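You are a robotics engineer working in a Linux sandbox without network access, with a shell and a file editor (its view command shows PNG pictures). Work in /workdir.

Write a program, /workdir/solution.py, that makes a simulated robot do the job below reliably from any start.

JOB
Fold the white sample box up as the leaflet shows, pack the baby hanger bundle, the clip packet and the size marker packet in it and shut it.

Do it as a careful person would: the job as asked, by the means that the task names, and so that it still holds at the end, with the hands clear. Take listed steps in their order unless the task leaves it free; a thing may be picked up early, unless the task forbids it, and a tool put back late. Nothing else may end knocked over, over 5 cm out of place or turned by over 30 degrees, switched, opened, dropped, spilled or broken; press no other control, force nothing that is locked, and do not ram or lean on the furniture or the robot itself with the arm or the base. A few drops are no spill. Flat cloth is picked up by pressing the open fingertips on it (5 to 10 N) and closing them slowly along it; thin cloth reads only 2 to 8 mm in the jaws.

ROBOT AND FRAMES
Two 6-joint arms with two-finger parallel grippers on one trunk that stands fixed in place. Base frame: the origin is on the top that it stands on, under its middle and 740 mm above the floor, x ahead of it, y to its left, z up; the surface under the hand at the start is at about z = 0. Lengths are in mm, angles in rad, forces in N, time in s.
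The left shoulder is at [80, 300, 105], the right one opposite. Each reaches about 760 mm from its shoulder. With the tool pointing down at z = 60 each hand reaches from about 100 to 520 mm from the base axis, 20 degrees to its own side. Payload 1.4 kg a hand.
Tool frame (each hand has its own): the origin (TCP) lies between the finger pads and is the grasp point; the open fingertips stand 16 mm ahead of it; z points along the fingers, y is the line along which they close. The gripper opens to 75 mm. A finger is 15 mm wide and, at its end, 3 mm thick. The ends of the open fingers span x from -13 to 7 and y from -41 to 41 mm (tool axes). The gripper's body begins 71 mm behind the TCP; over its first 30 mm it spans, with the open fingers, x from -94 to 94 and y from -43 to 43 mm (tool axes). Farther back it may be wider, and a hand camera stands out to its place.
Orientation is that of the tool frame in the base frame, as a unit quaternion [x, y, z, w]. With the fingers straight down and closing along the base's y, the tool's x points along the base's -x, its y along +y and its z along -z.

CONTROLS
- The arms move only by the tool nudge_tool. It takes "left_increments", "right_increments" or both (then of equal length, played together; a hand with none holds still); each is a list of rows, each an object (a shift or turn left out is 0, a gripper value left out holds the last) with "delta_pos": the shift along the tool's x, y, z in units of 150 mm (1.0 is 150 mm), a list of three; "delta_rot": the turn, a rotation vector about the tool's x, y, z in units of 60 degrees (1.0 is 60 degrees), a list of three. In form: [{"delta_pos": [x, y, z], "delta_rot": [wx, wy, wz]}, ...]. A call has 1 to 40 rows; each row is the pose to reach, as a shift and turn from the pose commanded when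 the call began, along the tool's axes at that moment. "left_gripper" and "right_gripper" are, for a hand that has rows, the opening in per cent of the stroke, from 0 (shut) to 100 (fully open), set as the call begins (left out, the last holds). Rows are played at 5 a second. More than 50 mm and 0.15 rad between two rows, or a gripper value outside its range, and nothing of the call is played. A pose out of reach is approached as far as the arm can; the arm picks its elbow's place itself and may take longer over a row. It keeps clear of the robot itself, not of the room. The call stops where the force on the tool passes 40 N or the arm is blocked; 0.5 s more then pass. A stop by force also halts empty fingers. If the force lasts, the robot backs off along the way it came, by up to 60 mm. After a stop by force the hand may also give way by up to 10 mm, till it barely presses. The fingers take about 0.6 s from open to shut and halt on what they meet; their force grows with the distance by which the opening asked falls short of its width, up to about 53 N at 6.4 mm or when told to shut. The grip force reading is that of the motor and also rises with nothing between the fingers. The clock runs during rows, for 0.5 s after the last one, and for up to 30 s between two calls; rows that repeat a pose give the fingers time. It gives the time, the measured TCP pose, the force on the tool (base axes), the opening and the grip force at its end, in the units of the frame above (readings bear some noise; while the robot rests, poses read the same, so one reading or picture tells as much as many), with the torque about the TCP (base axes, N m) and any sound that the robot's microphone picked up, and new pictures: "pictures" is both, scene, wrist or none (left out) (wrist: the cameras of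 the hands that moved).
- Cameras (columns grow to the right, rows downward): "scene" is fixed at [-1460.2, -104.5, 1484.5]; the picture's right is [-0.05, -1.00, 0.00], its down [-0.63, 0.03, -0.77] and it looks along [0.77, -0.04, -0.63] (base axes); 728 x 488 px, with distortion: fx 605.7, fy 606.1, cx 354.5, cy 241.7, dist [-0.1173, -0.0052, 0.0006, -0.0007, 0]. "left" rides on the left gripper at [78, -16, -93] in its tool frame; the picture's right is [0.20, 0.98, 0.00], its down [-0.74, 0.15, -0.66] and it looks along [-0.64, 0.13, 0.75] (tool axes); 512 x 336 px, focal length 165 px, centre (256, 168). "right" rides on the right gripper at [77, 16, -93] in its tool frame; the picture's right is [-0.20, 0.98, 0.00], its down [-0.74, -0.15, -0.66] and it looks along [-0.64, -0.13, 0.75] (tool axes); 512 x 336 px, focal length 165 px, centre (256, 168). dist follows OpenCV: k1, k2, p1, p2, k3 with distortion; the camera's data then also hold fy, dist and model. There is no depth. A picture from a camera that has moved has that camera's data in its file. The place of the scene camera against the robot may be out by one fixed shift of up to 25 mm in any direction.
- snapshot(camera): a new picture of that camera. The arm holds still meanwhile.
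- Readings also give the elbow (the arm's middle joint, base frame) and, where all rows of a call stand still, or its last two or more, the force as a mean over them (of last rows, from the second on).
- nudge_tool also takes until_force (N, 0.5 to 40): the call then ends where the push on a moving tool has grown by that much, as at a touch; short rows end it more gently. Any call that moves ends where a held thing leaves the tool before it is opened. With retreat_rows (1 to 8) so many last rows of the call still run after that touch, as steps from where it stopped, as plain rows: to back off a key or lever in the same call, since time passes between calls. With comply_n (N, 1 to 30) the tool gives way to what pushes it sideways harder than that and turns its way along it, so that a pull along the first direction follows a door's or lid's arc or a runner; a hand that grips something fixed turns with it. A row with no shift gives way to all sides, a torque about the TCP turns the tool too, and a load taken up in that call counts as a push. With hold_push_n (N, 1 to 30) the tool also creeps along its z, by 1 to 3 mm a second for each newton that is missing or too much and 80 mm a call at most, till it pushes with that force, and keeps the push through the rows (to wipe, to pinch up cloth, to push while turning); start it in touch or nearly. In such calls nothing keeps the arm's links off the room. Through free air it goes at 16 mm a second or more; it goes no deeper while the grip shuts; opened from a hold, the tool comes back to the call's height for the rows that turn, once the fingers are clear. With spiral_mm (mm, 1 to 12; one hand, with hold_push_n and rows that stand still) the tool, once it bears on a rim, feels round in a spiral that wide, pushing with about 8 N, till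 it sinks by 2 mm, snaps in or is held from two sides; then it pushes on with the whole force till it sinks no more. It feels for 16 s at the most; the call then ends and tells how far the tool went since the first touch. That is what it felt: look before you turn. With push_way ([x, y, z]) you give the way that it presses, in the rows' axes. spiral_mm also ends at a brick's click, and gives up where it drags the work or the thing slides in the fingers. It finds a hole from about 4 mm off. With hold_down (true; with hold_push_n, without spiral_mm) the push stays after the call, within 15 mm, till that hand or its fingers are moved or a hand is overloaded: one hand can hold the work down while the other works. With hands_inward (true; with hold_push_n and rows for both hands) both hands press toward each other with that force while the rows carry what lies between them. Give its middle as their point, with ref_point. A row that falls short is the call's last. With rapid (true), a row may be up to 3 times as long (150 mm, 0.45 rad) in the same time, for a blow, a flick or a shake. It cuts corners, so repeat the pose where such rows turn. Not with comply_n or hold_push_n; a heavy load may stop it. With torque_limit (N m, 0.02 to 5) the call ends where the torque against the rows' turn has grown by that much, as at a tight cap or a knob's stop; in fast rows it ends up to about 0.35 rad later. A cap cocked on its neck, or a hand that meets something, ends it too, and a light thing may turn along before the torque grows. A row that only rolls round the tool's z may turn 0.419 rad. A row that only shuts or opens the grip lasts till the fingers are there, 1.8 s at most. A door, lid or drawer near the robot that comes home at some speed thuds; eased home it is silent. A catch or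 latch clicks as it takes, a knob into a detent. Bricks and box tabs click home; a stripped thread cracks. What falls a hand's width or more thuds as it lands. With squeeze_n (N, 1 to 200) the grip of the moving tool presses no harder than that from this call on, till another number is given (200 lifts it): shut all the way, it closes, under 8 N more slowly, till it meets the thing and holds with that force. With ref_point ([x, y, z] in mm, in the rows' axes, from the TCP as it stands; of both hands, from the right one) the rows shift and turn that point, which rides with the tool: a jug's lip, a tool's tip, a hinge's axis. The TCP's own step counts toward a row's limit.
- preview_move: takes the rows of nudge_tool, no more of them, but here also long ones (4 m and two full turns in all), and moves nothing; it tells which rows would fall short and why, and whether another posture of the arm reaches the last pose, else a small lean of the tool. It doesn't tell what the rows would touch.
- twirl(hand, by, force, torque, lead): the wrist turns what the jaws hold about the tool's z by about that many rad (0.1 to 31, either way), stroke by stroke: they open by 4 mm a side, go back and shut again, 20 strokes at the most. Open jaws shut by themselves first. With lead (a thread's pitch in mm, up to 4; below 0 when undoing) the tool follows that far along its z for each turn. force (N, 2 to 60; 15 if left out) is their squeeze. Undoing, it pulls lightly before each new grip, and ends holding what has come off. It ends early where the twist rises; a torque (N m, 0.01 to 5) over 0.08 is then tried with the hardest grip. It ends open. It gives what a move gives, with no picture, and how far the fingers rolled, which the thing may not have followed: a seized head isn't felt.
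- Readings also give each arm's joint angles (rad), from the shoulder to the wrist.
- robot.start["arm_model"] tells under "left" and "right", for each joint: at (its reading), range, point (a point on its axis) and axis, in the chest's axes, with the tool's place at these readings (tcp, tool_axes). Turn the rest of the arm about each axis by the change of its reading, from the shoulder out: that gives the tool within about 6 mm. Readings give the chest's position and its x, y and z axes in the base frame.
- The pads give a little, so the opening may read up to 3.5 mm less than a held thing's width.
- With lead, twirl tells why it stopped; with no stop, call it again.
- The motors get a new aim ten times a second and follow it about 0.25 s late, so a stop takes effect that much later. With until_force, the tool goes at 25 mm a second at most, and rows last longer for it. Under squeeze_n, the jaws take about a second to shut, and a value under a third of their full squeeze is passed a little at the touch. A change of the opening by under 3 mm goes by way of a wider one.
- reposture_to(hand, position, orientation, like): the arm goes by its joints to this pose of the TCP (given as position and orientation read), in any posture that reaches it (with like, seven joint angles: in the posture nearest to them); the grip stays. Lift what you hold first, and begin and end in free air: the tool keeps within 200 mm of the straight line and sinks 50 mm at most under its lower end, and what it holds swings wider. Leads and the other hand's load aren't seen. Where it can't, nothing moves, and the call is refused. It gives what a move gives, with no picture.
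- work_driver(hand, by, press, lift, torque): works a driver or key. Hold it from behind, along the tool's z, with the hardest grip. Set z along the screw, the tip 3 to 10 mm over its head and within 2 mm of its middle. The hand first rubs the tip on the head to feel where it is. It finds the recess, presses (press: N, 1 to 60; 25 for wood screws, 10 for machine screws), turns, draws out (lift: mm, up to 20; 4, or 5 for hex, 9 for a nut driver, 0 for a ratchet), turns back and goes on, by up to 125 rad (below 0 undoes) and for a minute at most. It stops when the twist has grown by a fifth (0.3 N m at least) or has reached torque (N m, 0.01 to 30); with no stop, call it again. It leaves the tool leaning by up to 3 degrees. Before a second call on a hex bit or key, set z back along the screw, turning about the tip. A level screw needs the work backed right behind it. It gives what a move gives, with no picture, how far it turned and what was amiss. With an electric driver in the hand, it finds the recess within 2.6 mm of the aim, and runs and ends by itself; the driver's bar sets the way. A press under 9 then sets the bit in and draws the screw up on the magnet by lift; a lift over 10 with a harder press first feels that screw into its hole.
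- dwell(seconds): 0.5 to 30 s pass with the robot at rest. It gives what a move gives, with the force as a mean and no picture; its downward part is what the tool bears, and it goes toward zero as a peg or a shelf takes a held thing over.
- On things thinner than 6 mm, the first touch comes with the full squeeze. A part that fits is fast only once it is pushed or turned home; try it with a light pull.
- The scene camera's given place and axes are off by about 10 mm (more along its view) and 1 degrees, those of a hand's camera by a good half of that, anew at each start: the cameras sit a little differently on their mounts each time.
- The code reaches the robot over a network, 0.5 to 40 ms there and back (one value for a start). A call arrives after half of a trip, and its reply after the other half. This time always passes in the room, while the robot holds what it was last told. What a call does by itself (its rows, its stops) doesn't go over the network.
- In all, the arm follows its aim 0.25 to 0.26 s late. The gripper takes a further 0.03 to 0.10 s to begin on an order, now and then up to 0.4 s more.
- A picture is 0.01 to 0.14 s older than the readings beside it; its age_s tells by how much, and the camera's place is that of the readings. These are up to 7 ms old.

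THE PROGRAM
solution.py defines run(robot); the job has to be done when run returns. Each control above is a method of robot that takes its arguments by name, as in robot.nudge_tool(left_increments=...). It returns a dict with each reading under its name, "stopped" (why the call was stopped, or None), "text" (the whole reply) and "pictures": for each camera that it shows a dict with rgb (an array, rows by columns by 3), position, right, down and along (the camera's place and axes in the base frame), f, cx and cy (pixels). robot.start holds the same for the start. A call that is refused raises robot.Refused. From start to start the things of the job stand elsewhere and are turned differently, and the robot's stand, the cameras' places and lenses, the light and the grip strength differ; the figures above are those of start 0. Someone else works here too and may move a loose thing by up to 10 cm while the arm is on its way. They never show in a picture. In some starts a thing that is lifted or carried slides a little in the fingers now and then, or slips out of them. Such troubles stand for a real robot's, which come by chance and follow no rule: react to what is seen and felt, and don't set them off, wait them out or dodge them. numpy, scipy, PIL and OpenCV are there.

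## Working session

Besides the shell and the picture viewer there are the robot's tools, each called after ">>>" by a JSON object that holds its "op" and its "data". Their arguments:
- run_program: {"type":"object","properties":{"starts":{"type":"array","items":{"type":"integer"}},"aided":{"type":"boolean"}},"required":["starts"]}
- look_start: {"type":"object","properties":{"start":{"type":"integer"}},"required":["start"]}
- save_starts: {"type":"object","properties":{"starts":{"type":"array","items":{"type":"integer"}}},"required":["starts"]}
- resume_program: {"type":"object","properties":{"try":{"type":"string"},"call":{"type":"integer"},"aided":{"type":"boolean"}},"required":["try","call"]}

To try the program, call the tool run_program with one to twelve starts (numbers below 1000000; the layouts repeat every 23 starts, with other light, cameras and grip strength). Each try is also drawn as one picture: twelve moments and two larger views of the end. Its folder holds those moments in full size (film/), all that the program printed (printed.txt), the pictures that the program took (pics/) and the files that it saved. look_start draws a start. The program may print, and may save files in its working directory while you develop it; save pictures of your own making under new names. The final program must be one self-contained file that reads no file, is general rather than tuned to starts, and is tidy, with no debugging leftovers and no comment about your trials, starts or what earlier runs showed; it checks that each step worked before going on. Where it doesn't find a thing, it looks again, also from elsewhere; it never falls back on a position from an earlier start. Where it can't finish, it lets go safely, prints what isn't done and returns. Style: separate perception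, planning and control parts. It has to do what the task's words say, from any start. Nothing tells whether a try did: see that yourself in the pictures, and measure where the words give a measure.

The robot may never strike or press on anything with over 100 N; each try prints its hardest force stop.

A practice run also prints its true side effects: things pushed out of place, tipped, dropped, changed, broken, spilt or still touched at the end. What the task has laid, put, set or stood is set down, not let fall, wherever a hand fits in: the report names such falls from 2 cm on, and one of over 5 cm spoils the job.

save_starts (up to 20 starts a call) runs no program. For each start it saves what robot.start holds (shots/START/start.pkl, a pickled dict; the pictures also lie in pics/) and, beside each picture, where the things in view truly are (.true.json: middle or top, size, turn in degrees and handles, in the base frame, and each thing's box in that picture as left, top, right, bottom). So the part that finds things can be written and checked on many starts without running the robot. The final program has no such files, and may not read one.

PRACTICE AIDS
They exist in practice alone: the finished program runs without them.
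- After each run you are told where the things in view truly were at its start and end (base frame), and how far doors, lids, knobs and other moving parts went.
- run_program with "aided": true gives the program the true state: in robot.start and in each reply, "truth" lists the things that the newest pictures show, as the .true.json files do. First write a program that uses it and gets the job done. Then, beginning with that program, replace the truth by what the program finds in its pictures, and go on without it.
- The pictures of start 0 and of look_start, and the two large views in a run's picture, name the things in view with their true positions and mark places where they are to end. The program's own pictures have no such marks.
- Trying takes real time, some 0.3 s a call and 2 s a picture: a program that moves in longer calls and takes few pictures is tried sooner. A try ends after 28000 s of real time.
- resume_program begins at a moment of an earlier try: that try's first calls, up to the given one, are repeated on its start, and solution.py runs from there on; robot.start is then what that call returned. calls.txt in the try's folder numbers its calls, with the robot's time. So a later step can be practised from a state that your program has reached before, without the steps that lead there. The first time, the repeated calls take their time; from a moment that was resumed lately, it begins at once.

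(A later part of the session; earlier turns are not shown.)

View /workdir/runs/075_start132/film.png

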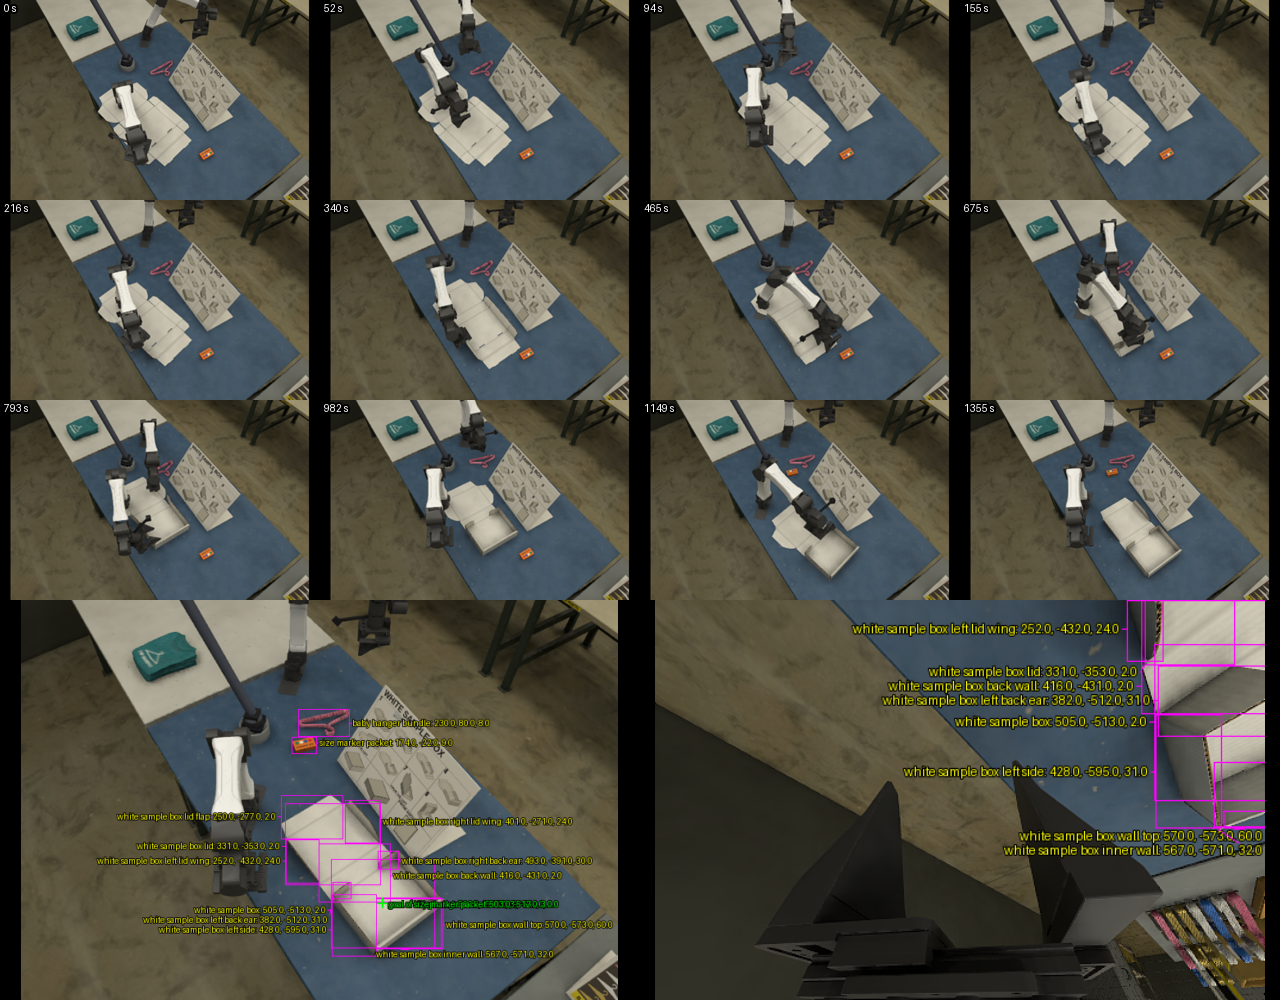

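```bash
cd /workdir; cp solution.py bak/solution75.py; ls runs/075_start132 runs/075_start132/pics | tail -30; tail -120 runs/075_start132/calls.txt | cut -c1-150 | tail -70; grep -n -A42 "def bend_wing" src/f_skills.py; grep -n -A40 "def wing_choice" src/c_planning.py
```

```text
743_right.json
743_right.png
757_right.json
757_right.png
760_right.json
760_right.png
763_right.json
763_right.png
773_right.json
773_right.png
776_right.json
776_right.png
779_right.json
779_right.png
790_right.json
790_right.png
793_right.json
793_right.png
796_right.json
796_right.png
806_right.json
806_right.png
809_right.json
809_right.png
812_right.json
812_right.png
822_right.json
822_right.png
826_right.json
826_right.png
697 1220.1 s dwell
698 1220.1 s snapshot
699 1223.7 s nudge_tool
700 1224.7 s dwell
701 1224.8 s snapshot
702 1228.8 s nudge_tool
703 1229.9 s dwell
704 1229.9 s snapshot
705 1231.3 s nudge_tool
706 1233.2 s nudge_tool
707 1237.2 s nudge_tool
708 1239.1 s nudge_tool
709 1245.7 s dwell
710 1247.6 s nudge_tool
711 1248.8 s nudge_tool
712 1249.7 s nudge_tool
713 1250.8 s dwell
714 1250.8 s snapshot
715 1255.9 s nudge_tool
716 1257.0 s dwell
717 1257.0 s snapshot
718 1262.8 s nudge_tool
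719 1263.8 s dwell
720 1263.8 s snapshot
721 1265.2 s nudge_tool
722 1266.8 s nudge_tool
723 1270.5 s nudge_tool
724 1272.5 s nudge_tool
725 1279.0 s dwell
726 1281.0 s nudge_tool
727 1282.1 s nudge_tool
728 1283.1 s nudge_tool
729 1284.1 s dwell
730 1284.1 s snapshot
731 1289.2 s nudge_tool
732 1290.2 s dwell
733 1290.3 s snapshot
734 1295.3 s nudge_tool
735 1296.3 s dwell
736 1296.4 s snapshot
737 1297.8 s nudge_tool
738 1299.3 s nudge_tool
739 1302.4 s nudge_tool
740 1304.4 s nudge_tool
741 1310.9 s dwell
742 1312.9 s nudge_tool
743 1314.0 s nudge_tool
744 1315.0 s nudge_tool
745 1316.0 s dwell
746 1316.0 s snapshot
747 1319.4 s nudge_tool
748 1320.4 s dwell
749 1320.4 s snapshot
750 1324.0 s nudge_tool
751 1325.1 s dwell
752 1325.1 s snapshot
753 1326.5 s nudge_tool
754 1328.0 s nudge_tool
755 1331.0 s nudge_tool
756 1332.9 s nudge_tool
757 1339.5 s dwell
758 1341.4 s nudge_tool
759 1342.6 s nudge_tool
760 1343.5 s nudge_tool
761 1344.6 s dwell
762 1344.6 s snapshot
763 1349.9 s nudge_tool
764 1350.9 s dwell
765 1351.0 s snapshot
766 1354.5 s nudge_tool
186:    def bend_wing(self, name):
187-        arm, crease = self.right, self.world.box.crease(name)
188-        style = self.choose(wing_choice(self.world.box, name))
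189-        first = self.take_panel(style, name, WING_GRIP)
190-        arm.move([style.holding(crease, angle, WING_GRIP) for angle in np.linspace(first, 90 + WING_TILT, 5)[1:]],
191-                 spin=25, push=(-3 * Z, FINGERTIP))
192-        arm.move(wing_pressed(style, crease), opening=WING_OPENING, speed=25, push=(-9 * Z, FINGERTIP), hold=3)
193-        self.rig.wait(6)
194-        arm.move([style.holding(crease, angle, WING_GRIP) for angle in (135, 115, 95)])
195-        self.leave_panel(style, name, 91)
196-
197-    def bend_ear(self, name):
198-        arm, box = self.right, self.world.box
199-        way, now = self.pin_for(ear_choice(box, name)), box.angles[name]
200-        first, final = now + way.askew, way.end == EAR_OVER
201-        self.approach(way.tool(box, name, now, -14, way.askew), 40 + way.askew)
202-        arm.move(way.tool(box, name, now, 28, way.askew), speed=60)
203-        arm.move(way.tool(box, name, first), opening=0, hold=1)
204-        self.pinch()
205-        arm.move([way.tool(box, name, angle) for angle in np.linspace(first, way.end + 2, 8)[1:]], hold=1)
206-        if final:
207-            self.rig.wait(9 if now > 68 else 5)
208-        rest = max(ear_rest(way.end), first)
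209-        arm.move([way.tool(box, name, angle) for angle in np.linspace(way.end, rest, 4)[1:]])
210-        arm.stay(opening=20, hold=1)
211-        arm.move(way.tool(box, name, rest, -16))
212-        self.expect({name: rest})
213-
214-    def break_front(self):
215-        """Bend the front wall's crease for the first time, as in a stroke."""
216-        arm, box = self.right, self.world.box
217-        style, crease, inward = self.pin_for(break_choice(box)), box.crease('front wall'), box.place[:3, 1]
218-        self.approach(style.tool(crease, behind_inner_wall(box), 72, 0, STROKE), STROKE)
219-        arm.move(style.tool(crease, behind_inner_wall(box), 20, 0, STROKE), speed=60)
220-        arm.move(style.tool(crease, 5, 10, 0, STROKE), speed=60, push=(1.5 * inward, FINGERTIP))
221-        arm.move(style.tool(crease, -7, 1.5, 0, STROKE), speed=40, push=(2 * inward - 2 * Z, FINGERTIP))
222-        push = style.pressing(PRESS + 1, 63)
223-        arm.stay(push=push)
224-        self.persist(arm.move, style.stroking(crease, 0, 63), opening=0, squeeze=16, push=push, hold=6)
225-        with contextlib.suppress(Stopped):
226-            for tilt, hold in ((19, 0), (31, 0), (42, 12)):
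227-                if arm.opening > 48:
228-                    arm.move(style.stroking(crease, tilt, arm.opening + 2), spin=25, push=push, hold=hold)
525:def wing_choice(box, name):
526-    crease = box.crease(name)
527-    return Choice('right', styles(name), lambda style: [
528-        Key(style.holding(crease, 72, 72), 44, box, (name,)), Key(style.holding(crease, 72, WING_GRIP), 44, box, (name,)),
529-        Key(wing_pressed(style, crease), WING_OPENING, box, (name,))], Style.dislike)
530-
531-
532-EAR_OVER = 150.0
533-
534-
535-class EarWay(NamedTuple):
536-    """The hand takes an ear from above, askew if the wrist needs that, and turns it as far as end."""
537-    lean: float
538-    flip: int
539-    askew: float
540-    end: float
541-
542-    def style(self, box, name, depth):
543-        up = np.sign(box.crease(name)[2, 0])
544-        return Style(up * (27 - depth), up * self.lean, self.flip)
545-
546-    def slant_outward(self, box, name):
547-        """Whether the fingers' slanted edges point away from the ear's crease."""
548-        crease = box.crease(name)
549-        return self.style(box, name, 0).holding(crease, 0, 30)[:3, 0] @ crease[:3, 1] < 0
550-
551-    def tool(self, box, name, angle, depth=28.0, askew=0.0):
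552-        radius = 32 if self.slant_outward(box, name) else 46
553-        return self.style(box, name, depth).holding(box.crease(name), angle, radius, askew)
554-
555-
556-def ear_rest(most):
557-    return 0.63 * most - 10
558-
559-
560-def ear_choice(box, name):
561-    """A hand that stands upright meets the side before the ear is far enough over."""
562-    now, touched = box.angles[name], (name, PANELS[name].parent)
563-    ends = [end for end in (EAR_OVER, 125, 110, 95, 80, 65) if ear_rest(end) > now + 10 or end == EAR_OVER]
564-    ways = [EarWay(*each) for each in itertools.product((48, 62, 76, 90, 105), (0, 1), (0, 12, 24), ends)]
565-    ways = [way for way in ways
```

```bash
cd /workdir && sed -n 505,530p src/c_planning.py; grep -n -A45 "^class Style" src/c_planning.py; sed -n 150,196p src/f_skills.py; grep -n -A22 "def choose" src/f_skills.py; grep -h "wing" runs/07[34]_*/full.txt | grep -i "true\|bend" | head -5; cat dev.sh
```

```text
SIDE_OVER, SIDE_GRIP = 147.0, 30.0


def side_choice(box, name):
    crease = box.crease(name)
    return Choice('right', styles(name), lambda style: [
        Key(style.holding(crease, 72, 80), 44, box, (name,)), Key(style.holding(crease, 72, SIDE_GRIP), 44, box, (name,)),
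        Key(style.holding(crease, SIDE_OVER, SIDE_GRIP, 4), 3, box.folded({name: SIDE_OVER}), (name,))], Style.dislike)


WING_OVER, WING_GRIP, WING_TILT = 162.0, 34.0, 46.0
WING_OPENING = (WING_GRIP * sind(WING_OVER) - 1.5 * cosd(WING_OVER) - 1.5) / sind(WING_TILT) - 3


def wing_pressed(style, crease):
    """The inner fingertip stands on the lid, and the outer one holds the wing nearly flat above it."""
    y, z = apply(turn(X, WING_OVER), (0, WING_GRIP, -1.5))[1:]
    return style.tool(crease, y - WING_OPENING * cosd(WING_TILT), z - WING_OPENING * sind(WING_TILT), WING_TILT, WING_OPENING)


def wing_choice(box, name):
    crease = box.crease(name)
    return Choice('right', styles(name), lambda style: [
        Key(style.holding(crease, 72, 72), 44, box, (name,)), Key(style.holding(crease, 72, WING_GRIP), 44, box, (name,)),
        Key(wing_pressed(style, crease), WING_OPENING, box, (name,))], Style.dislike)

445:class Style(NamedTuple):
446-    """How the jaws stand across a crease: how far along it, leaning along it, and which finger is the inner one."""
447-    along: float
448-    lean: float
449-    flip: int
450-
451-    def tool(self, frame, y, z, tilt=0.0, opening=0.0):
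452-        """The tool with its inner fingertip at (y, z) of a crease frame, tilted inward."""
453-        return (frame @ shift(self.along, y, z) @ turn(X, tilt) @ shift(y=opening / 2) @ turn(Y, self.lean)
454-                @ turn(Z, 180 * self.flip) @ DOWN @ shift(*-FINGERTIP))
455-
456-    def stroking(self, crease, tilt, opening, y=-3.0):
457-        """The tool with its inner fingertip on the card beside a crease."""
458-        return self.tool(crease, y, CARD / 2, tilt, opening)
459-
460-    def holding(self, crease, angle, radius, lead=0.0):
461-        """The tool in line with a panel, its fingertips at a distance from the crease."""
462-        return self.tool(crease @ turn(X, angle - 90), -CARD / 2, radius, lead, CARD)
463-
464-    def inner(self, opening):
465-        return FINGERTIP + (0, (1 if self.flip else -1) * opening / 2, 0)
466-
467-    def outer(self, opening):
468-        return self.inner(-opening)
469-
470-    def pressing(self, force, opening):
471-        return -force * Z, self.inner(opening)
472-
473-    def dislike(self):
474-        return 0.01 * abs(self.lean) + 0.002 * abs(self.along)
475-
476-
477-def styles(name, leans=LEANS):
478-    return [Style(*each) for each in itertools.product(GRIP_PLACES[name], leans, (0, 1))]
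479-
480-
481-def reaching(hand, point, pitch, roll=0.0):
482-    """The tool with its fingertips at a point, pitched outward from the arm's base."""
483-    bearing = np.degrees(np.arctan2(*(point - ARM_BASE[hand])[1::-1]))
484-    return shift(*point) @ turn(Z, bearing) @ turn(Y, -pitch) @ turn(Z, roll) @ DOWN @ shift(*-FINGERTIP)
485-
486-
487-def unrolled(box, name):
488-    """The box as it is once a fingertip presses by a panel's crease: the narrow wall top then lies flat."""
489-    if name != 'inner wall':
490-        return box
    def stroke(self, name):
        """Lift a lying panel further. A short stroke first raises the edge of flat card, so that it can be taken well."""
        box, length = unrolled(self.world.box, name), PANELS[name].length
        style, crease, now = self.choose(stroke_choice(box, name)), box.crease(name), box.angles[name]
        self.approach(style.tool(crease, -3, 22 + length * sind(now), 0, STROKE), STROKE)
        raised = now >= 7 or any(self.roll_up(style, crease, length, 0, FIRST_STROKE) for _ in range(3))
        held = raised and self.roll_up(style, crease, length, max(now, 8), LAST_STROKE)
        self.world.box = box.folded({name: now + 6 if not held else 35 if now < 15 else max(now + 5, 58)})

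    def take_panel(self, style, name, radius):
        """Grip a raised panel with the fingers in line with it. Gives the angle at which it is then held."""
        box, length = self.world.box, PANELS[name].length
        now, crease = box.angles[name], box.crease(name)
        angle = max(now, min(now + 22, 72))
        self.approach(style.holding(crease, angle, length + 24), 34 + 2 * length * sind(angle - now) / 1.5)
        self.right.move(style.holding(crease, angle, radius), speed=60)
        self.pinch()
        return angle

    def leave_panel(self, style, name, angle):
        self.expect({name: angle})
        self.right.stay(opening=24, hold=1)
        self.right.move(style.holding(self.world.box.crease(name), angle, PANELS[name].length + 28))

    def bend_side(self, name):
        """Fold a raised side far over, so that it stands upright when it has sprung back."""
        arm, crease = self.right, self.world.box.crease(name)
        style = self.choose(side_choice(self.world.box, name))
        first = self.take_panel(style, name, SIDE_GRIP)
        over = SIDE_OVER + (6 if first > 76 else 0)
        arm.move([style.holding(crease, first + share * (over - first), SIDE_GRIP, 4 * share)
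                  for share in np.linspace(0.2, 1, 5)], push=(-3 * Z, FINGERTIP), hold=1)
        self.rig.wait(8)
        arm.move([style.holding(crease, angle, SIDE_GRIP) for angle in np.linspace(over, 86, 4)[1:]])
        self.leave_panel(style, name, 86)

    def bend_wing(self, name):
        arm, crease = self.right, self.world.box.crease(name)
        style = self.choose(wing_choice(self.world.box, name))
        first = self.take_panel(style, name, WING_GRIP)
        arm.move([style.holding(crease, angle, WING_GRIP) for angle in np.linspace(first, 90 + WING_TILT, 5)[1:]],
                 spin=25, push=(-3 * Z, FINGERTIP))
        arm.move(wing_pressed(style, crease), opening=WING_OPENING, speed=25, push=(-9 * Z, FINGERTIP), hold=3)
        self.rig.wait(6)
        arm.move([style.holding(crease, angle, WING_GRIP) for angle in (135, 115, 95)])
        self.leave_panel(style, name, 91)

19:    def choose(self, choice, alone=False):
20-        """The best way to do an action; the last way chosen before a trouble is shunned for a while."""
21-        cost, option = choice.best(self.world, alone=alone, shunned=self.shunned)
22-        if cost >= 1000:
23-            raise Failure(f'the {choice.hand} hand cannot reach where it is needed')
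24-        self.chosen = repr(option)
25-        return option
26-
27-    def approach(self, tool, opening):
28-        self.right.travel(tool, opening)
29-        self.eyes.glance('right')
30-
31-    def expect(self, angles):
32-        self.world.box = self.world.box.folded(angles)
33-
34-    def pinch(self):
35-        """Shut the right hand on card."""
36-        self.right.stay(opening=0, hold=3)
37-        if not 0.8 < self.right.opening < 8:
38-            raise Failure('the jaws did not shut on the card')
39-
40-    def back_off(self, arm):
41-        """Let go of whatever a hand holds or presses on, and draw it back."""
713  > bend_wing right lid wing
719   r:bend_wing:2497 tip[84 232 24] e[-1 -2 -1]0d F[-1 -1 6] g2.0 (698 -78 52) rlw=136
720   r:bend_wing:2499 tip[78 234 10] e[3 0 0]2d F[3 -1 11] g11.4  rlw=153
722   r:bend_wing:2501 tip[113 232 34] e[4 -3 -1]1d F[-2 3 -2] g10.9 (700 -79 52) rlw=87
778  > bend_wing left lid wing
#!/bin/sh
# usage: dev.sh "python statements for CFG" [experiment file]
cd /workdir; cat src/[a-g]_*.py exp/dev.py $2 > solution.py; echo "CFG.update($1)" >> solution.py; python3 -m py_compile solution.py
```

```bash
cd /workdir && sed -n '/^class Arm/,$p' src/d_control.py
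```

```text
class Arm:
    """One arm, commanded in true poses: the errors of its readings, its friction and its give are made up for."""

    def __init__(self, rig, hand):
        self.rig, self.hand, self.trim = rig, hand, np.zeros(6)
        self.read = self.opening = self.force = self.moment = None
        self.goal = self.lead = self.give = self.command = None

    def update(self, reply):
        hand = self.hand
        rotation = Rotation.from_quat(reply[f'{hand}_orientation']).as_matrix()
        self.read = joints_for(hand, pose(rotation, reply[f'{hand}_position']))
        self.opening = reply[f'{hand}_grip_width']
        self.force, self.moment = np.array(reply[f'{hand}_ft_force']), np.array(reply[f'{hand}_moment'])

    def restart(self):
        """Take it that the arm is commanded to where it stands."""
        self.goal, self.lead, self.give = self.joints, np.zeros(6), np.zeros(6)
        self.command = tool_pose(self.hand, self.read)

    @property
    def errors(self):
        return self.rig.world.errors[self.hand]

    @property
    def joints(self):
        return self.read + joint_errors(self.hand, self.read, self.errors)

    @property
    def tool(self):
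        return base_error(self.hand, self.errors) @ tool_pose(self.hand, self.joints)

    @property
    def aim(self):
        return base_error(self.hand, self.errors) @ tool_pose(self.hand, self.goal)

    @property
    def pushing(self):
        return self.give.any()

    def postures(self, poses):
        postures = joints_for(self.hand, inverse(base_error(self.hand, self.errors)) @ np.asarray(poses))
        if np.isnan(postures).any():
            raise Failure(f'the {self.hand} hand cannot reach where it is needed')
        return postures

    def line(self, poses, speed=120.0, spin=35.0):
        """Joint angles, one set a row, along straight lines through the poses; the sluggish wrist is sent ahead."""
        rows, last = [], self.aim
        for target in np.reshape(poses, (-1, 4, 4)):
            distance, angle = gap(last, target)
            count = max(1, int(np.ceil(ROWS_A_SECOND * max(distance / speed, angle / spin) - 1e-6)))
            rows += [between(last, target, (k + 1) / count) for k in range(count)]
            last = target
        path = self.postures(rows)
        path[:-1, 3:] += WRIST_LAG * ROWS_A_SECOND * np.diff(path[:, 3:], axis=0)
        return path

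    def commands(self, path, push=None):
        """Commanded poses for a joint path. Push, a force and the point of the tool that exerts it, changes by steps."""
        rows, path = [], list(path)
        while path:
            q = path.pop(0)
            wanted = np.zeros(6) if push is None else joint_give(self.hand, q, *push)
            change = gap(*tool_pose(self.hand, q + np.array([self.give, wanted])))[0]
            self.give = wanted if change <= ROW_GIVE else self.give + (wanted - self.give) * ROW_GIVE / change
            if change > ROW_GIVE and not path:
                path = [q]
            self.goal, self.lead = q, np.clip(self.lead + 3 * (q - self.goal), -FRICTION_BAND, FRICTION_BAND)
            reading = q - joint_errors(self.hand, q, self.errors) + self.trim + self.lead + self.give
            target = tool_pose(self.hand, np.clip(reading, JOINT_LOW + 0.015, JOINT_HIGH - 0.015))
            last = rows[-1] if rows else self.command
            distance, angle = gap(last, target)
            count = int(max(distance / ROW_SHIFT, angle / ROW_TURN)) + 1
            rows += [between(last, target, (i + 1) / count) for i in range(count)]
        return rows

    def play(self, path, opening=None, squeeze=None, push=None, hold=0):
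        """Run along a joint path and stand for hold more rows; the jaws move as it begins."""
        rows, options = self.commands(path, push), {}
        if opening is not None:
            options[f'{self.hand}_gripper'] = float(np.clip(100 * opening / STROKE, 0, 100))
        if options or squeeze:
            options['squeeze_n'] = squeeze or FULL_SQUEEZE
        self.rig.send({self.hand: rows + rows[-1:] * hold}, **options)

    def move(self, poses, speed=120.0, spin=35.0, **options):
        self.play(self.line(poses, speed, spin), **options)

    def stay(self, **options):
        self.play([self.goal], **options)

    def travel(self, goal, opening=None, load=()):
        """Go through free air to a pose or a posture, and note for the next moves how far off the arm comes to rest."""
        goal = self.postures(goal) if goal.ndim == 2 else goal
        for _ in range(2):
            jaws = self.opening if opening is None else opening
            shutting = [self.goal] * int(max(0.0, self.opening - jaws) / 18)
            self.play([*shutting, *free_path(self.rig.world, self.hand, self.goal, goal, jaws, load)], opening, hold=1)
            if gap(self.tool, self.aim)[0] < 22:
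                break
            self.rig.recover_commands([self.hand])
        else:
            raise Failure(f'the {self.hand} hand does not get to where it is sent')
        self.trim = np.clip(self.trim + 0.7 * (self.goal - self.joints), -MOST_TRIM, MOST_TRIM)

    def land(self, target, way):
        """Set the fingertips down gently. They stay where they first touch, so a miss along a way is made good in the air."""
        offset = np.zeros(3)
        for attempt in range(3):
            if attempt:
                self.move([shift(z=12) @ self.aim, shift(*offset + 9 * Z) @ target], speed=60)
            self.move([shift(*offset + height * Z) @ target for height in (5, 1, -3)], speed=40)
            miss = (apply(self.tool, FINGERTIP) - apply(target, FINGERTIP)) @ way
            if abs(miss) < 2.2:
                break
            offset -= 0.8 * miss * way

    def lacking(self, target, point, ways):
        """The added force, along some ways, that should bring a point of the tool to where a pose has it."""
        ways, miss = np.array(ways), apply(target, point) - apply(self.tool, point)
        return ways.T @ np.linalg.solve(ways @ compliance(self.hand, self.joints, point) @ ways.T, ways @ miss)

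    def follow(self, target, force, limit, point=FINGERTIP, ways=(X, Y, Z), **options):
        """Move to a pose against a load. Gives the force that would have made the point of the tool arrive."""
        self.move(target, push=(force, point), **options)
        force = force + self.lacking(target, point, ways)
        return force * min(1.0, limit / max(np.linalg.norm(force), 1e-6))
```

```bash
cd /workdir && for d in runs/07[234]_*; do echo -n "$(basename $d): "; grep "r:bend_wing" $d/full.txt | grep -o "[lr]lw=[0-9]*" | tr '\n' ' '; echo; done; ./dev.sh "last=8"
```

```text
072_start47: rlw=135 rlw=151 rlw=86 rlw=136 rlw=150 rlw=86 llw=138 llw=164 llw=96 
072_start48: rlw=136 rlw=156 rlw=88 llw=135 llw=154 llw=87 
072_start49: rlw=136 rlw=158 rlw=89 llw=135 llw=156 llw=88 
072_start50: 
072_start51: rlw=136 rlw=151 rlw=86 rlw=136 rlw=156 rlw=90 llw=136 llw=158 llw=90 
072_start54: rlw=135 rlw=161 rlw=92 llw=135 llw=159 llw=90 
072_start57: rlw=135 rlw=151 rlw=85 rlw=136 rlw=157 rlw=89 llw=138 llw=164 llw=98 
072_start60: rlw=136 rlw=146 rlw=82 rlw=136 rlw=159 rlw=91 llw=137 llw=156 llw=88 
072_start62: rlw=135 rlw=159 rlw=91 llw=134 llw=158 llw=90 
072_start64: rlw=135 rlw=155 rlw=87 llw=136 llw=157 llw=90 
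072_start65: rlw=136 rlw=147 rlw=84 rlw=136 rlw=157 rlw=91 llw=136 llw=158 llw=90 
072_start66: rlw=135 rlw=157 rlw=88 llw=135 llw=159 llw=91 
073_start69: rlw=136 rlw=153 rlw=87 llw=136 llw=130 llw=75 llw=135 llw=160 llw=91 
073_start71: rlw=136 rlw=143 rlw=82 rlw=136 rlw=156 rlw=90 llw=136 llw=159 llw=91 
073_start73: rlw=135 rlw=148 rlw=84 rlw=135 rlw=157 rlw=90 
073_start75: rlw=136 rlw=154 rlw=86 rlw=136 rlw=159 rlw=91 llw=136 llw=161 llw=93 
073_start76: 
073_start78: rlw=136 rlw=158 rlw=90 llw=135 llw=159 llw=92 
073_start79: rlw=136 rlw=162 rlw=94 llw=135 llw=158 llw=89 
073_start81: rlw=135 rlw=155 rlw=88 llw=136 llw=154 llw=87 
073_start82: rlw=135 rlw=156 rlw=87 llw=136 llw=160 llw=93 
073_start84: rlw=135 rlw=155 rlw=87 llw=136 llw=159 llw=90 
073_start86: rlw=136 rlw=156 rlw=88 llw=135 llw=151 llw=85 llw=135 llw=155 llw=88 
073_start90: rlw=135 rlw=155 rlw=88 llw=135 llw=160 llw=91 
074_start100: rlw=136 rlw=158 rlw=90 llw=135 llw=159 llw=92 
074_start103: rlw=136 rlw=153 rlw=87 llw=135 llw=157 llw=88 
074_start106: rlw=135 rlw=157 rlw=89 llw=135 llw=156 llw=88 
074_start108: rlw=135 rlw=154 rlw=87 llw=135 llw=161 llw=90 
074_start110: rlw=136 rlw=150 rlw=85 llw=135 llw=157 llw=89 
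074_start111: rlw=136 rlw=156 rlw=89 llw=136 llw=153 llw=91 
074_start113: rlw=136 rlw=140 rlw=80 rlw=136 rlw=152 rlw=87 llw=136 llw=158 llw=89 
074_start116: rlw=136 rlw=155 rlw=88 llw=136 llw=164 llw=98 
074_start118: rlw=136 rlw=154 rlw=87 llw=135 llw=154 llw=87 llw=135 llw=159 llw=91 
074_start119: rlw=136 rlw=157 rlw=90 llw=136 llw=158 llw=91 
074_start120: rlw=136 rlw=155 rlw=87 llw=136 llw=162 llw=92 
074_start122: rlw=135 rlw=131 rlw=76 rlw=136 rlw=143 rlw=83 rlw=135 rlw=153 rlw=87 llw=135 llw=152 llw=87 
```

>>> {"op": "run_program", "data": {"starts": [132], "aided": true}}

```text
start 132: the program ran to its end; ended at 1309 s after 720 calls; force stops 0; side effects: none; picture: runs/076_start132/film.png
truly, at the start (base frame, mm): white sample box middle [255.0, -413.0, 2.0], turned 56.0 degrees; baby hanger bundle middle [251.0, 11.0, 8.0], turned 47.0 degrees; white sample box inside top [254.0, -412.0, 3.0], turned 56.0 degrees; clip packet middle [391.0, 124.0, 9.0], turned -124.0 degrees; size marker packet middle [578.0, -511.0, 9.0], turned 41.0 degrees; white sample box left front ear middle [274.0, -596.0, 2.0], turned to -0.0 degrees (shut 90.0, open 0.0); white sample box left side middle [176.0, -530.0, 2.0], turned to 0.0 degrees (shut 90.0, open 0.0); white sample box left back ear middle [79.0, -464.0, 2.0], turned to 0.0 degrees (shut 90.0, open 0.0); white sample box front wall middle [355.0, -481.0, 2.0], turned to -0.0 degrees (shut 90.0, open 0.0); white sample box wall top middle [382.0, -499.0, 2.0], turned to -0.0 degrees (shut 90.0, open 0.0); white sample box inner wall middle [409.0, -517.0, 2.0], turned to -0.0 degrees (shut 90.0, open 0.0); white sample box back wall middle [155.0, -346.0, 2.0], turned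 to -0.0 degrees (shut 90.0, open 0.0); white sample box left lid wing middle [-16.0, -387.0, 2.0], turned to 0.0 degrees (shut 90.0, open 0.0); white sample box right front ear middle [431.0, -363.0, 2.0], turned to -0.0 degrees (shut 90.0, open 0.0); white sample box right side middle [334.0, -297.0, 2.0], turned to 0.0 degrees (shut 90.0, open 0.0); white sample box lid middle [59.0, -281.0, 2.0], turned to 0.0 degrees (shut 90.0, open 0.0)
truly, at the end (base frame, mm): white sample box middle [487.0, -529.0, 2.0], turned 55.0 degrees; baby hanger bundle middle [282.0, 77.0, 8.0], turned 60.0 degrees; white sample box inside top [485.0, -528.0, 3.0], turned 55.0 degrees; clip packet middle [391.0, 124.0, 9.0], turned -124.0 degrees; size marker packet middle [200.0, 138.0, 9.0], turned 59.0 degrees; white sample box left back ear middle [365.0, -545.0, 31.0], turned to 84.5 degrees (shut 90.0, open 0.0); white sample box back wall middle [387.0, -460.0, 2.0], turned to 0.0 degrees (shut 90.0, open 0.0); white sample box left lid wing middle [230.0, -478.0, 24.0], turned to 97.5 degrees (shut 90.0, open 0.0); white sample box lid middle [293.0, -394.0, 2.0], turned to -0.0 degrees (shut 90.0, open 0.0); white sample box left side middle [423.0, -621.0, 31.0], turned to 88.9 degrees (shut 90.0, open 0.0); white sample box right back ear middle [458.0, -410.0, 30.0], turned to 83.9 degrees (shut 90.0, open 0.0); white sample box right lid wing middle [351.0, -304.0, 24.0], turned to 88.2 degrees (shut 90.0, open 0.0); white sample box right side middle [550.0, -438.0, 31.0], turned to 91.1 degrees (shut 90.0, open 0.0); white sample box wall top middle [559.0, -580.0, 60.0], turned to 77.6 degrees (shut 90.0, open 0.0); white sample box left front ear middle [512.0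, -648.0, 31.0], turned to 89.6 degrees (shut 90.0, open 0.0); white sample box inner wall middle [556.0, -578.0, 32.0], turned to 101.5 degrees (shut 90.0, open 0.0)
truly, parts that move: white sample box left front ear turns from 90 (shut) to 0 (open) degrees: -0 at the start, -27.8 to 148.5 on the way, 89.6 at the end; white sample box left side turns from 90 (shut) to 0 (open) degrees: 0 at the start, 0 to 147.8 on the way, 88.9 at the end; white sample box left back ear turns from 90 (shut) to 0 (open) degrees: 0 at the start, -27.8 to 150.9 on the way, 84.5 at the end; white sample box front wall turns from 90 (shut) to 0 (open) degrees: -0 at the start, -0.2 to 90.6 on the way, 89.7 at the end; white sample box wall top turns from 90 (shut) to 0 (open) degrees: -0 at the start, -0.8 to 80.4 on the way, 77.6 at the end; white sample box inner wall turns from 90 (shut) to 0 (open) degrees: -0 at the start, -0.5 to 141.8 on the way, 101.5 at the end; white sample box back wall turns from 90 (shut) to 0 (open) degrees: -0 at the start, -3.1 to 3.8 on the way, 0 at the end; white sample box left lid wing turns from 90 (shut) to 0 (open) degrees: 0 at the start, 0 to 164.2 on the way, 97.5 at the end
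274   !! right hand out of reach, approached as far as the arm can: row 1 (row 1: joint 4 at its end (1 is at the shoulder); short
274 trying again, as a move fell short
720 END 
720 sim 1309 real 1406 cpu 150 mem 246
```

```bash
cd /workdir; cp bak/solution75.py solution.py; for d in 076_start132 073_start69 074_start122 074_start113 073_start71 072_start60 072_start65 074_start116 074_start100; do echo $d; grep -E "r:bend_wing|r:take_panel.*lw=|> bend_wing" runs/$d/full.txt | cut -c1-120; done; sed -n '/def log_move\|tip\[/,+3p' exp/dev.py | head -30
```

```text
076_start132
650  > bend_wing right lid wing
656   r:bend_wing:2544 tip[82 278 24] e[-1 2 -1]1d F[-1 1 7] g2.1 (701 -52 55) rlw=135
657   r:bend_wing:2546 tip[75 277 8] e[4 2 -2]0d F[4 0 9] g11.2  rlw=157
659   r:bend_wing:2548 tip[113 277 36] e[2 1 1]1d F[-3 3 -2] g11.1 (703 -53 56) rlw=88
704  > bend_wing left lid wing
710   r:bend_wing:2544 tip[-75 252 31] e[-1 -2 6]1d F[-1 3 5] g1.9 (705 -64 56) llw=137
711   r:bend_wing:2546 tip[-63 251 8] e[1 -4 -2]1d F[-5 2 10] g11.7 (707 -62 56) llw=164
713   r:bend_wing:2548 tip[-104 253 37] e[-2 0 1]2d F[1 2 -2] g11.4 (706 -62 55) llw=98
073_start69
713  > bend_wing right lid wing
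719   r:bend_wing:2497 tip[84 232 24] e[-1 -2 -1]0d F[-1 -1 6] g2.0 (698 -78 52) rlw=136
720   r:bend_wing:2499 tip[78 234 10] e[3 0 0]2d F[3 -1 11] g11.4  rlw=153
722   r:bend_wing:2501 tip[113 232 34] e[4 -3 -1]1d F[-2 3 -2] g10.9 (700 -79 52) rlw=87
778  > bend_wing left lid wing
784   r:bend_wing:2497 tip[-81 256 24] e[1 -2 -1]1d F[-3 2 3] g2.1 (701 -81 52) llw=136
785   r:bend_wing:2499 tip[-95 250 7] e[3 -7 -2]2d F[-5 1 9] g10.8 (706 -72 48) llw=130
787   r:bend_wing:2501 tip[-117 250 35] e[-1 0 -1]1d F[1 0 -2] g11.0 (694 -75 51) llw=75
794  > bend_wing left lid wing
800   r:bend_wing:2497 tip[-84 253 26] e[1 -2 1]1d F[-2 3 3] g2.2 (696 -75 50) llw=135
801   r:bend_wing:2499 tip[-74 252 7] e[0 -3 -2]1d F[-5 2 8] g11.1  llw=160
803   r:bend_wing:2501 tip[-110 255 35] e[-3 0 0]2d F[1 1 -3] g11.0 (696 -74 50) llw=91
074_start122
599  > bend_wing right lid wing
605   r:bend_wing:2529 tip[79 256 24] e[-2 0 -1]1d F[0 2 6] g2.3 (703 -43 63) rlw=135
606   r:bend_wing:2531 tip[96 252 6] e[1 -1 -3]1d F[5 1 12] g10.4 (708 -49 67) rlw=131
608   r:bend_wing:2533 tip[118 253 36] e[2 -1 0]1d F[-2 4 -1] g11.2 (706 -51 64) rlw=76
615  > bend_wing right lid wing
621   r:bend_wing:2529 tip[79 259 25] e[-1 2 0]1d F[1 4 5] g2.0 (707 -49 64) rlw=136
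622   r:bend_wing:2531 tip[84 255 8] e[4 1 -2]0d F[2 0 13] g14.9 (708 -51 66) rlw=143
624   r:bend_wing:2533 tip[111 260 36] e[0 1 0]0d F[-2 4 -1] g11.8 (712 -53 65) rlw=83
634  > bend_wing right lid wing
640   r:bend_wing:2529 tip[82 255 24] e[-1 0 -1]1d F[2 4 3] g2.2 (713 -52 66) rlw=135
641   r:bend_wing:2531 tip[79 253 6] e[1 -3 -3]1d F[5 2 10] g11.2 (715 -52 67) rlw=153
643   r:bend_wing:2533 tip[114 252 36] e[2 -2 1]2d F[-1 4 -1] g11.1 (715 -53 67) rlw=87
698  > bend_wing left lid wing
704   r:bend_wing:2529 tip[-87 259 21] e[1 8 -3]1d F[1 1 7] g2.0 (711 -44 67) llw=135
705   r:bend_wing:2531 tip[-82 262 7] e[-5 10 -2]2d F[-5 0 11] g11.2  llw=152
707   r:bend_wing:2533 tip[-115 259 32] e[2 7 -3]1d F[2 2 -1] g11.2 (712 -42 66) llw=87
074_start113
630  > bend_wing right lid wing
636   r:bend_wing:2529 tip[85 231 22] e[-1 2 -3]1d F[1 -1 7] g2.1 (696 -51 52) rlw=136
637   r:bend_wing:2531 tip[86 231 10] e[5 3 1]2d F[3 -1 12] g11.4 (697 -53 53) rlw=140
639   r:bend_wing:2533 tip[112 235 34] e[3 0 -2]1d F[-3 2 -1] g11.1 (701 -56 51) rlw=80
646  > bend_wing right lid wing
652   r:bend_wing:2529 tip[81 232 24] e[0 2 -1]1d F[-1 1 8] g2.1 (700 -58 51) rlw=136
653   r:bend_wing:2531 tip[75 231 11] e[5 1 1]2d F[4 0 11] g11.5  rlw=152
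655   r:bend_wing:2533 tip[110 231 35] e[0 -1 0]1d F[-4 2 -1] g11.0 (705 -61 52) rlw=87
711  > bend_wing left lid wing
717   r:bend_wing:2529 tip[-82 252 25] e[3 -3 0]1d F[-3 3 3] g2.2 (709 -60 51) llw=136
718   r:bend_wing:2531 tip[-76 250 7] e[1 -4 -2]1d F[-6 2 9] g11.5 (709 -60 50) llw=158
720   r:bend_wing:2533 tip[-111 250 35] e[0 -1 -1]0d F[0 -1 -3] g11.3 (706 -60 50) llw=89
073_start71
634  > bend_wing right lid wing
640   r:bend_wing:2497 tip[82 236 24] e[0 2 -1]1d F[0 -2 7] g2.1 (698 -83 50) rlw=136
641   r:bend_wing:2499 tip[82 238 11] e[5 5 2]2d F[2 -1 12] g11.5 (699 -85 51) rlw=143
643   r:bend_wing:2501 tip[113 236 32] e[1 0 -3]1d F[-3 2 -2] g11.0 (703 -87 51) rlw=82
650  > bend_wing right lid wing
656   r:bend_wing:2497 tip[80 233 25] e[-1 0 0]0d F[0 -1 6] g2.3 (705 -85 51) rlw=136
657   r:bend_wing:2499 tip[73 234 11] e[5 2 1]2d F[3 0 12] g11.0 (704 -85 51) rlw=156
659   r:bend_wing:2501 tip[112 233 34] e[4 0 -1]2d F[-2 4 -1] g10.9 (707 -87 52) rlw=90
714  > bend_wing left lid wing
720   r:bend_wing:2497 tip[-83 250 25] e[0 -3 0]1d F[-3 2 3] g1.9  llw=136
721   r:bend_wing:2499 tip[-73 250 8] e[-1 -4 -1]1d F[-6 2 9] g11.3 (706 -88 52) llw=159
723   r:bend_wing:2501 tip[-110 254 37] e[-3 -2 1]2d F[2 2 -2] g11.2 (709 -87 52) llw=91
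072_start60
636  > bend_wing right lid wing
642   r:bend_wing:2472 tip[82 252 25] e[-1 -5 0]1d F[1 -1 6] g1.9 (701 -76 58) rlw=136
643   r:bend_wing:2474 tip[84 250 9] e[1 -6 -1]1d F[4 -2 9] g11.5 (703 -77 60) rlw=146
645   r:bend_wing:2476 tip[114 253 35] e[2 -4 -1]2d F[-3 3 -2] g11.2 (703 -78 59) rlw=82
652  > bend_wing right lid wing
658   r:bend_wing:2472 tip[82 250 24] e[-1 -6 -1]1d F[2 1 3] g2.2 (706 -75 60) rlw=136
659   r:bend_wing:2474 tip[72 249 8] e[0 -7 -1]1d F[2 -2 11] g10.8  rlw=159
661   r:bend_wing:2476 tip[108 251 36] e[1 -6 0]2d F[-2 3 -2] g10.8 (706 -76 60) rlw=91
727  > bend_wing left lid wing
733   r:bend_wing:2472 tip[-82 253 24] e[-2 -6 -1]1d F[0 0 6] g2.0 (712 -83 61) llw=137
734   r:bend_wing:2474 tip[-80 251 8] e[-6 -6 -2]1d F[-4 0 11] g11.1 (711 -82 60) llw=156
736   r:bend_wing:2476 tip[-111 256 34] e[-4 -2 -1]2d F[2 4 -1] g11.0 (712 -81 60) llw=88
072_start65
579  > bend_wing right lid wing
585   r:bend_wing:2472 tip[82 235 23] e[0 2 -2]0d F[0 0 6] g2.0 (696 -91 49) rlw=136
586   r:bend_wing:2474 tip[82 235 10] e[5 3 0]2d F[1 -2 13] g11.7 (696 -93 50) rlw=147
588   r:bend_wing:2476 tip[110 238 32] e[3 2 -3]1d F[-3 2 0] g11.3 (700 -94 49) rlw=84
595  > bend_wing right lid wing
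601   r:bend_wing:2472 tip[80 235 25] e[0 0 0]0d F[-1 0 7] g2.0 (701 -94 49) rlw=136
602   r:bend_wing:2474 tip[72 236 10] e[4 2 1]1d F[2 -1 11] g11.4 (701 -93 49) rlw=157
604   r:bend_wing:2476 tip[110 238 34] e[3 1 -1]1d F[-3 2 -1] g11.3 (705 -95 50) rlw=91
668  > bend_wing left lid wing
674   r:bend_wing:2472 tip[-81 253 25] e[1 -1 0]0d F[-3 4 3] g2.3  llw=136
675   r:bend_wing:2474 tip[-76 250 8] e[0 -3 -1]1d F[-6 3 8] g11.0 (705 -96 49) llw=158
677   r:bend_wing:2476 tip[-112 253 37] e[-2 -1 1]1d F[0 0 -3] g10.9 (707 -95 49) llw=90
074_start116
671  > bend_wing right lid wing
677   r:bend_wing:2529 tip[83 234 24] e[-1 2 -1]1d F[-1 1 8] g2.3 (699 -47 50) rlw=136
678   r:bend_wing:2531 tip[75 236 10] e[3 3 1]2d F[1 -1 11] g11.3 (700 -47 50) rlw=155
680   r:bend_wing:2533 tip[111 235 35] e[4 -1 -1]1d F[-3 3 -2] g11.2 (703 -48 50) rlw=88
727  > bend_wing left lid wing
733   r:bend_wing:2529 tip[-78 229 32] e[1 -3 6]1d F[-1 3 7] g1.8 (704 -49 51) llw=136
734   r:bend_wing:2531 tip[-66 228 8] e[2 -4 -1]1d F[-5 3 10] g12.0  llw=164
736   r:bend_wing:2533 tip[-104 232 36] e[-1 0 0]1d F[2 -4 1] g11.8 (703 -48 51) llw=98
074_start100
777  > bend_wing right lid wing
783   r:bend_wing:2529 tip[79 235 26] e[-1 2 1]1d F[-1 2 7] g2.0 (697 -39 51) rlw=136
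784   r:bend_wing:2531 tip[71 236 10] e[2 2 1]1d F[3 -1 10] g11.1 (698 -39 51) rlw=158
786   r:bend_wing:2533 tip[108 237 36] e[4 -2 1]1d F[-3 2 -1] g10.7 (702 -40 51) rlw=90
851  > bend_wing left lid wing
857   r:bend_wing:2529 tip[-84 234 25] e[1 0 0]1d F[-3 3 3] g2.2 (701 -34 51) llw=135
858   r:bend_wing:2531 tip[-74 233 7] e[0 -1 -2]1d F[-5 3 9] g11.2 (702 -33 51) llw=159
860   r:bend_wing:2533 tip[-110 233 34] e[-2 0 -1]1d F[2 -4 1] g11.1 (701 -32 51) llw=92
```

```bash
cd /workdir && ls runs/076_start132/ck | tr '\n' ' '; grep -n -E "^[0-9]+ +(==|> )" runs/076_start132/full.txt | tail -14; grep -n "CFG" exp/dev.py | head -30; sed -n '/def roll_up/,/def stroke/p' src/f_skills.py; grep -n "GRIP_PLACES =" -A4 src/c_planning.py; grep -n "LEANS =\|^PRESS\|PRESS," src/*.py | head; grep -n "lid wing" src/a_geometry.py
```

```text
0001.pkl 0074.pkl 0090.pkl 0130.pkl 0149.pkl 0162.pkl 0202.pkl 0221.pkl 0236.pkl 0251.pkl 0274.pkl 0276.pkl 0281.pkl 0294.pkl 0324.pkl 0346.pkl 0351.pkl 0369.pkl 0385.pkl 0400.pkl 0416.pkl 0436.pkl 0456.pkl 0470.pkl 0473.pkl 0477.pkl 0480.pkl 0484.pkl 0500.pkl 0505.pkl 0521.pkl 0540.pkl 0555.pkl 0571.pkl 0574.pkl 0575.pkl 0588.pkl 0589.pkl 0602.pkl 0631.pkl 0650.pkl 0666.pkl 0704.pkl 0720.pkl 465:540  > bend_ear left back ear
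478:555  > bend_ear left back ear
491:571  > rest left
495:574 == 8 fold the wings t1056
496:574  > rest right
498:575  > transfer left baby hanger bundle  
511:588  > rest left
513:589  > slide (700 -45 57)
514:589  > rest left
524:602  > stroke right lid wing
549:631  > stroke right lid wing
565:650  > bend_wing right lid wing
578:666  > stroke left lid wing
612:704  > bend_wing left lid wing
6:CFG=dict(first=0,last=99,resume=None)
117:    if CFG['resume'] and resumed:
118:        rs=CFG['resume'] if isinstance(CFG['resume'],list) else [CFG['resume']];cks=[pickle.load(open('/workdir/runs/%s/ck/%04d.pkl'%r[:2],'rb')) for r in rs]
120:        if len(rs[i])>2: CFG['rlast']=rs[i][2]
131:            for D.step,(what,step) in list(enumerate(job.steps()))[max(D.step,CFG['first']):(CFG.get('rlast',99) if resumed else CFG['last'])+1]:
    def roll_up(self, style, crease, length, now, top):
        """One fingertip presses by a crease, the other takes the panel's edge, and the hand rolls inward.
        Tells whether the edge stayed on the finger. On flat card the jaws close no further than is needed for that,
        or they would drag the box along."""
        arm, span, flat = self.right, length * cosd(now), now < 15
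        opening, tilt = min(STROKE, span + 12 + min(now, 8)), -2.7 * flat
        asked = span - (10 if top <= FIRST_STROKE else 18) if flat else 0.0
        push, held = style.pressing(PRESS, span), False
        arm.stay(opening=opening)
        arm.land(style.stroking(crease, tilt, opening), crease[:3, 1])
        with contextlib.suppress(Stopped):
            if flat:
                tilt = self.level(style, crease, tilt, opening)
            else:
                arm.stay(push=push)
            self.persist(arm.move, style.stroking(crease, tilt, span + (2 if flat else -8)), opening=asked, squeeze=17,
                         push=push, hold=5)
            if flat and arm.opening > asked + 1.5:
                tilt = FIRST_STROKE
                arm.move([style.stroking(crease, angle, span + 2) for angle in (2, 8, tilt)], spin=25, push=push)
            held = arm.opening > asked + 1.2
            while held and tilt < (top if arm.opening > 12 else 38):
                tilt = min(top if arm.opening > 12 else 38, tilt + 20)
                arm.move(style.stroking(crease, tilt, arm.opening + 2, -1), spin=25, push=push)
                held = arm.opening > asked + 1.2
            if held:
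                self.rig.wait(2)
            if held and arm.opening < 12:
                tilt = -3
                arm.move(style.stroking(crease, tilt, 3), spin=25, push=(-TOUCH * Z, FINGERTIP))
            arm.stay(push=style.pressing(TOUCH, arm.opening))
        if not held:
            arm.move(style.tool(crease, -3, 10, tilt, arm.opening), speed=70, hold=1)
        arm.move(style.tool(crease, -3, 9, tilt, STROKE), opening=STROKE, speed=70, hold=1)
        above = 25 if top <= FIRST_STROKE else length + 20
        arm.move([style.tool(crease, -5, 25, 0.7 * tilt, STROKE), style.tool(crease, -3, above, 0, STROKE)])
        return held

    def stroke(self, name):
441:GRIP_PLACES = ({name: (-55, -28, 0, 28, 55) for name in SIDES + ('tuck',)} | {name: (-22, 0, 22) for name in WINGS}
442-               | {name: (-30, -15, 0, 15, 30) for name in FRONT})
443-
444-
445-class Style(NamedTuple):
src/c_planning.py:439:PRESS = 20.0
src/c_planning.py:440:LEANS = (-30, -15, 0, 15, 30)
src/c_planning.py:499:        Key(style.stroking(crease, -3, 70), 70, box, touched, style.pressing(PRESS, 70)),
src/c_planning.py:500:        *[Key(style.stroking(crease, tilt, length, y), length, box, touched, style.pressing(PRESS, length))
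src/f_skills.py:104:            arm.move(style.stroking(crease, tilt, opening), push=style.pressing(PRESS, opening), hold=1)
src/f_skills.py:119:        push, held = style.pressing(PRESS, span), False
284:        panels[f'{name} lid wing'] = Panel('lid', (s * 107.1, 254.0), (s, 0), [(s * x, y) for x, y in wing])
297:WINGS = ('left lid wing', 'right lid wing')
```

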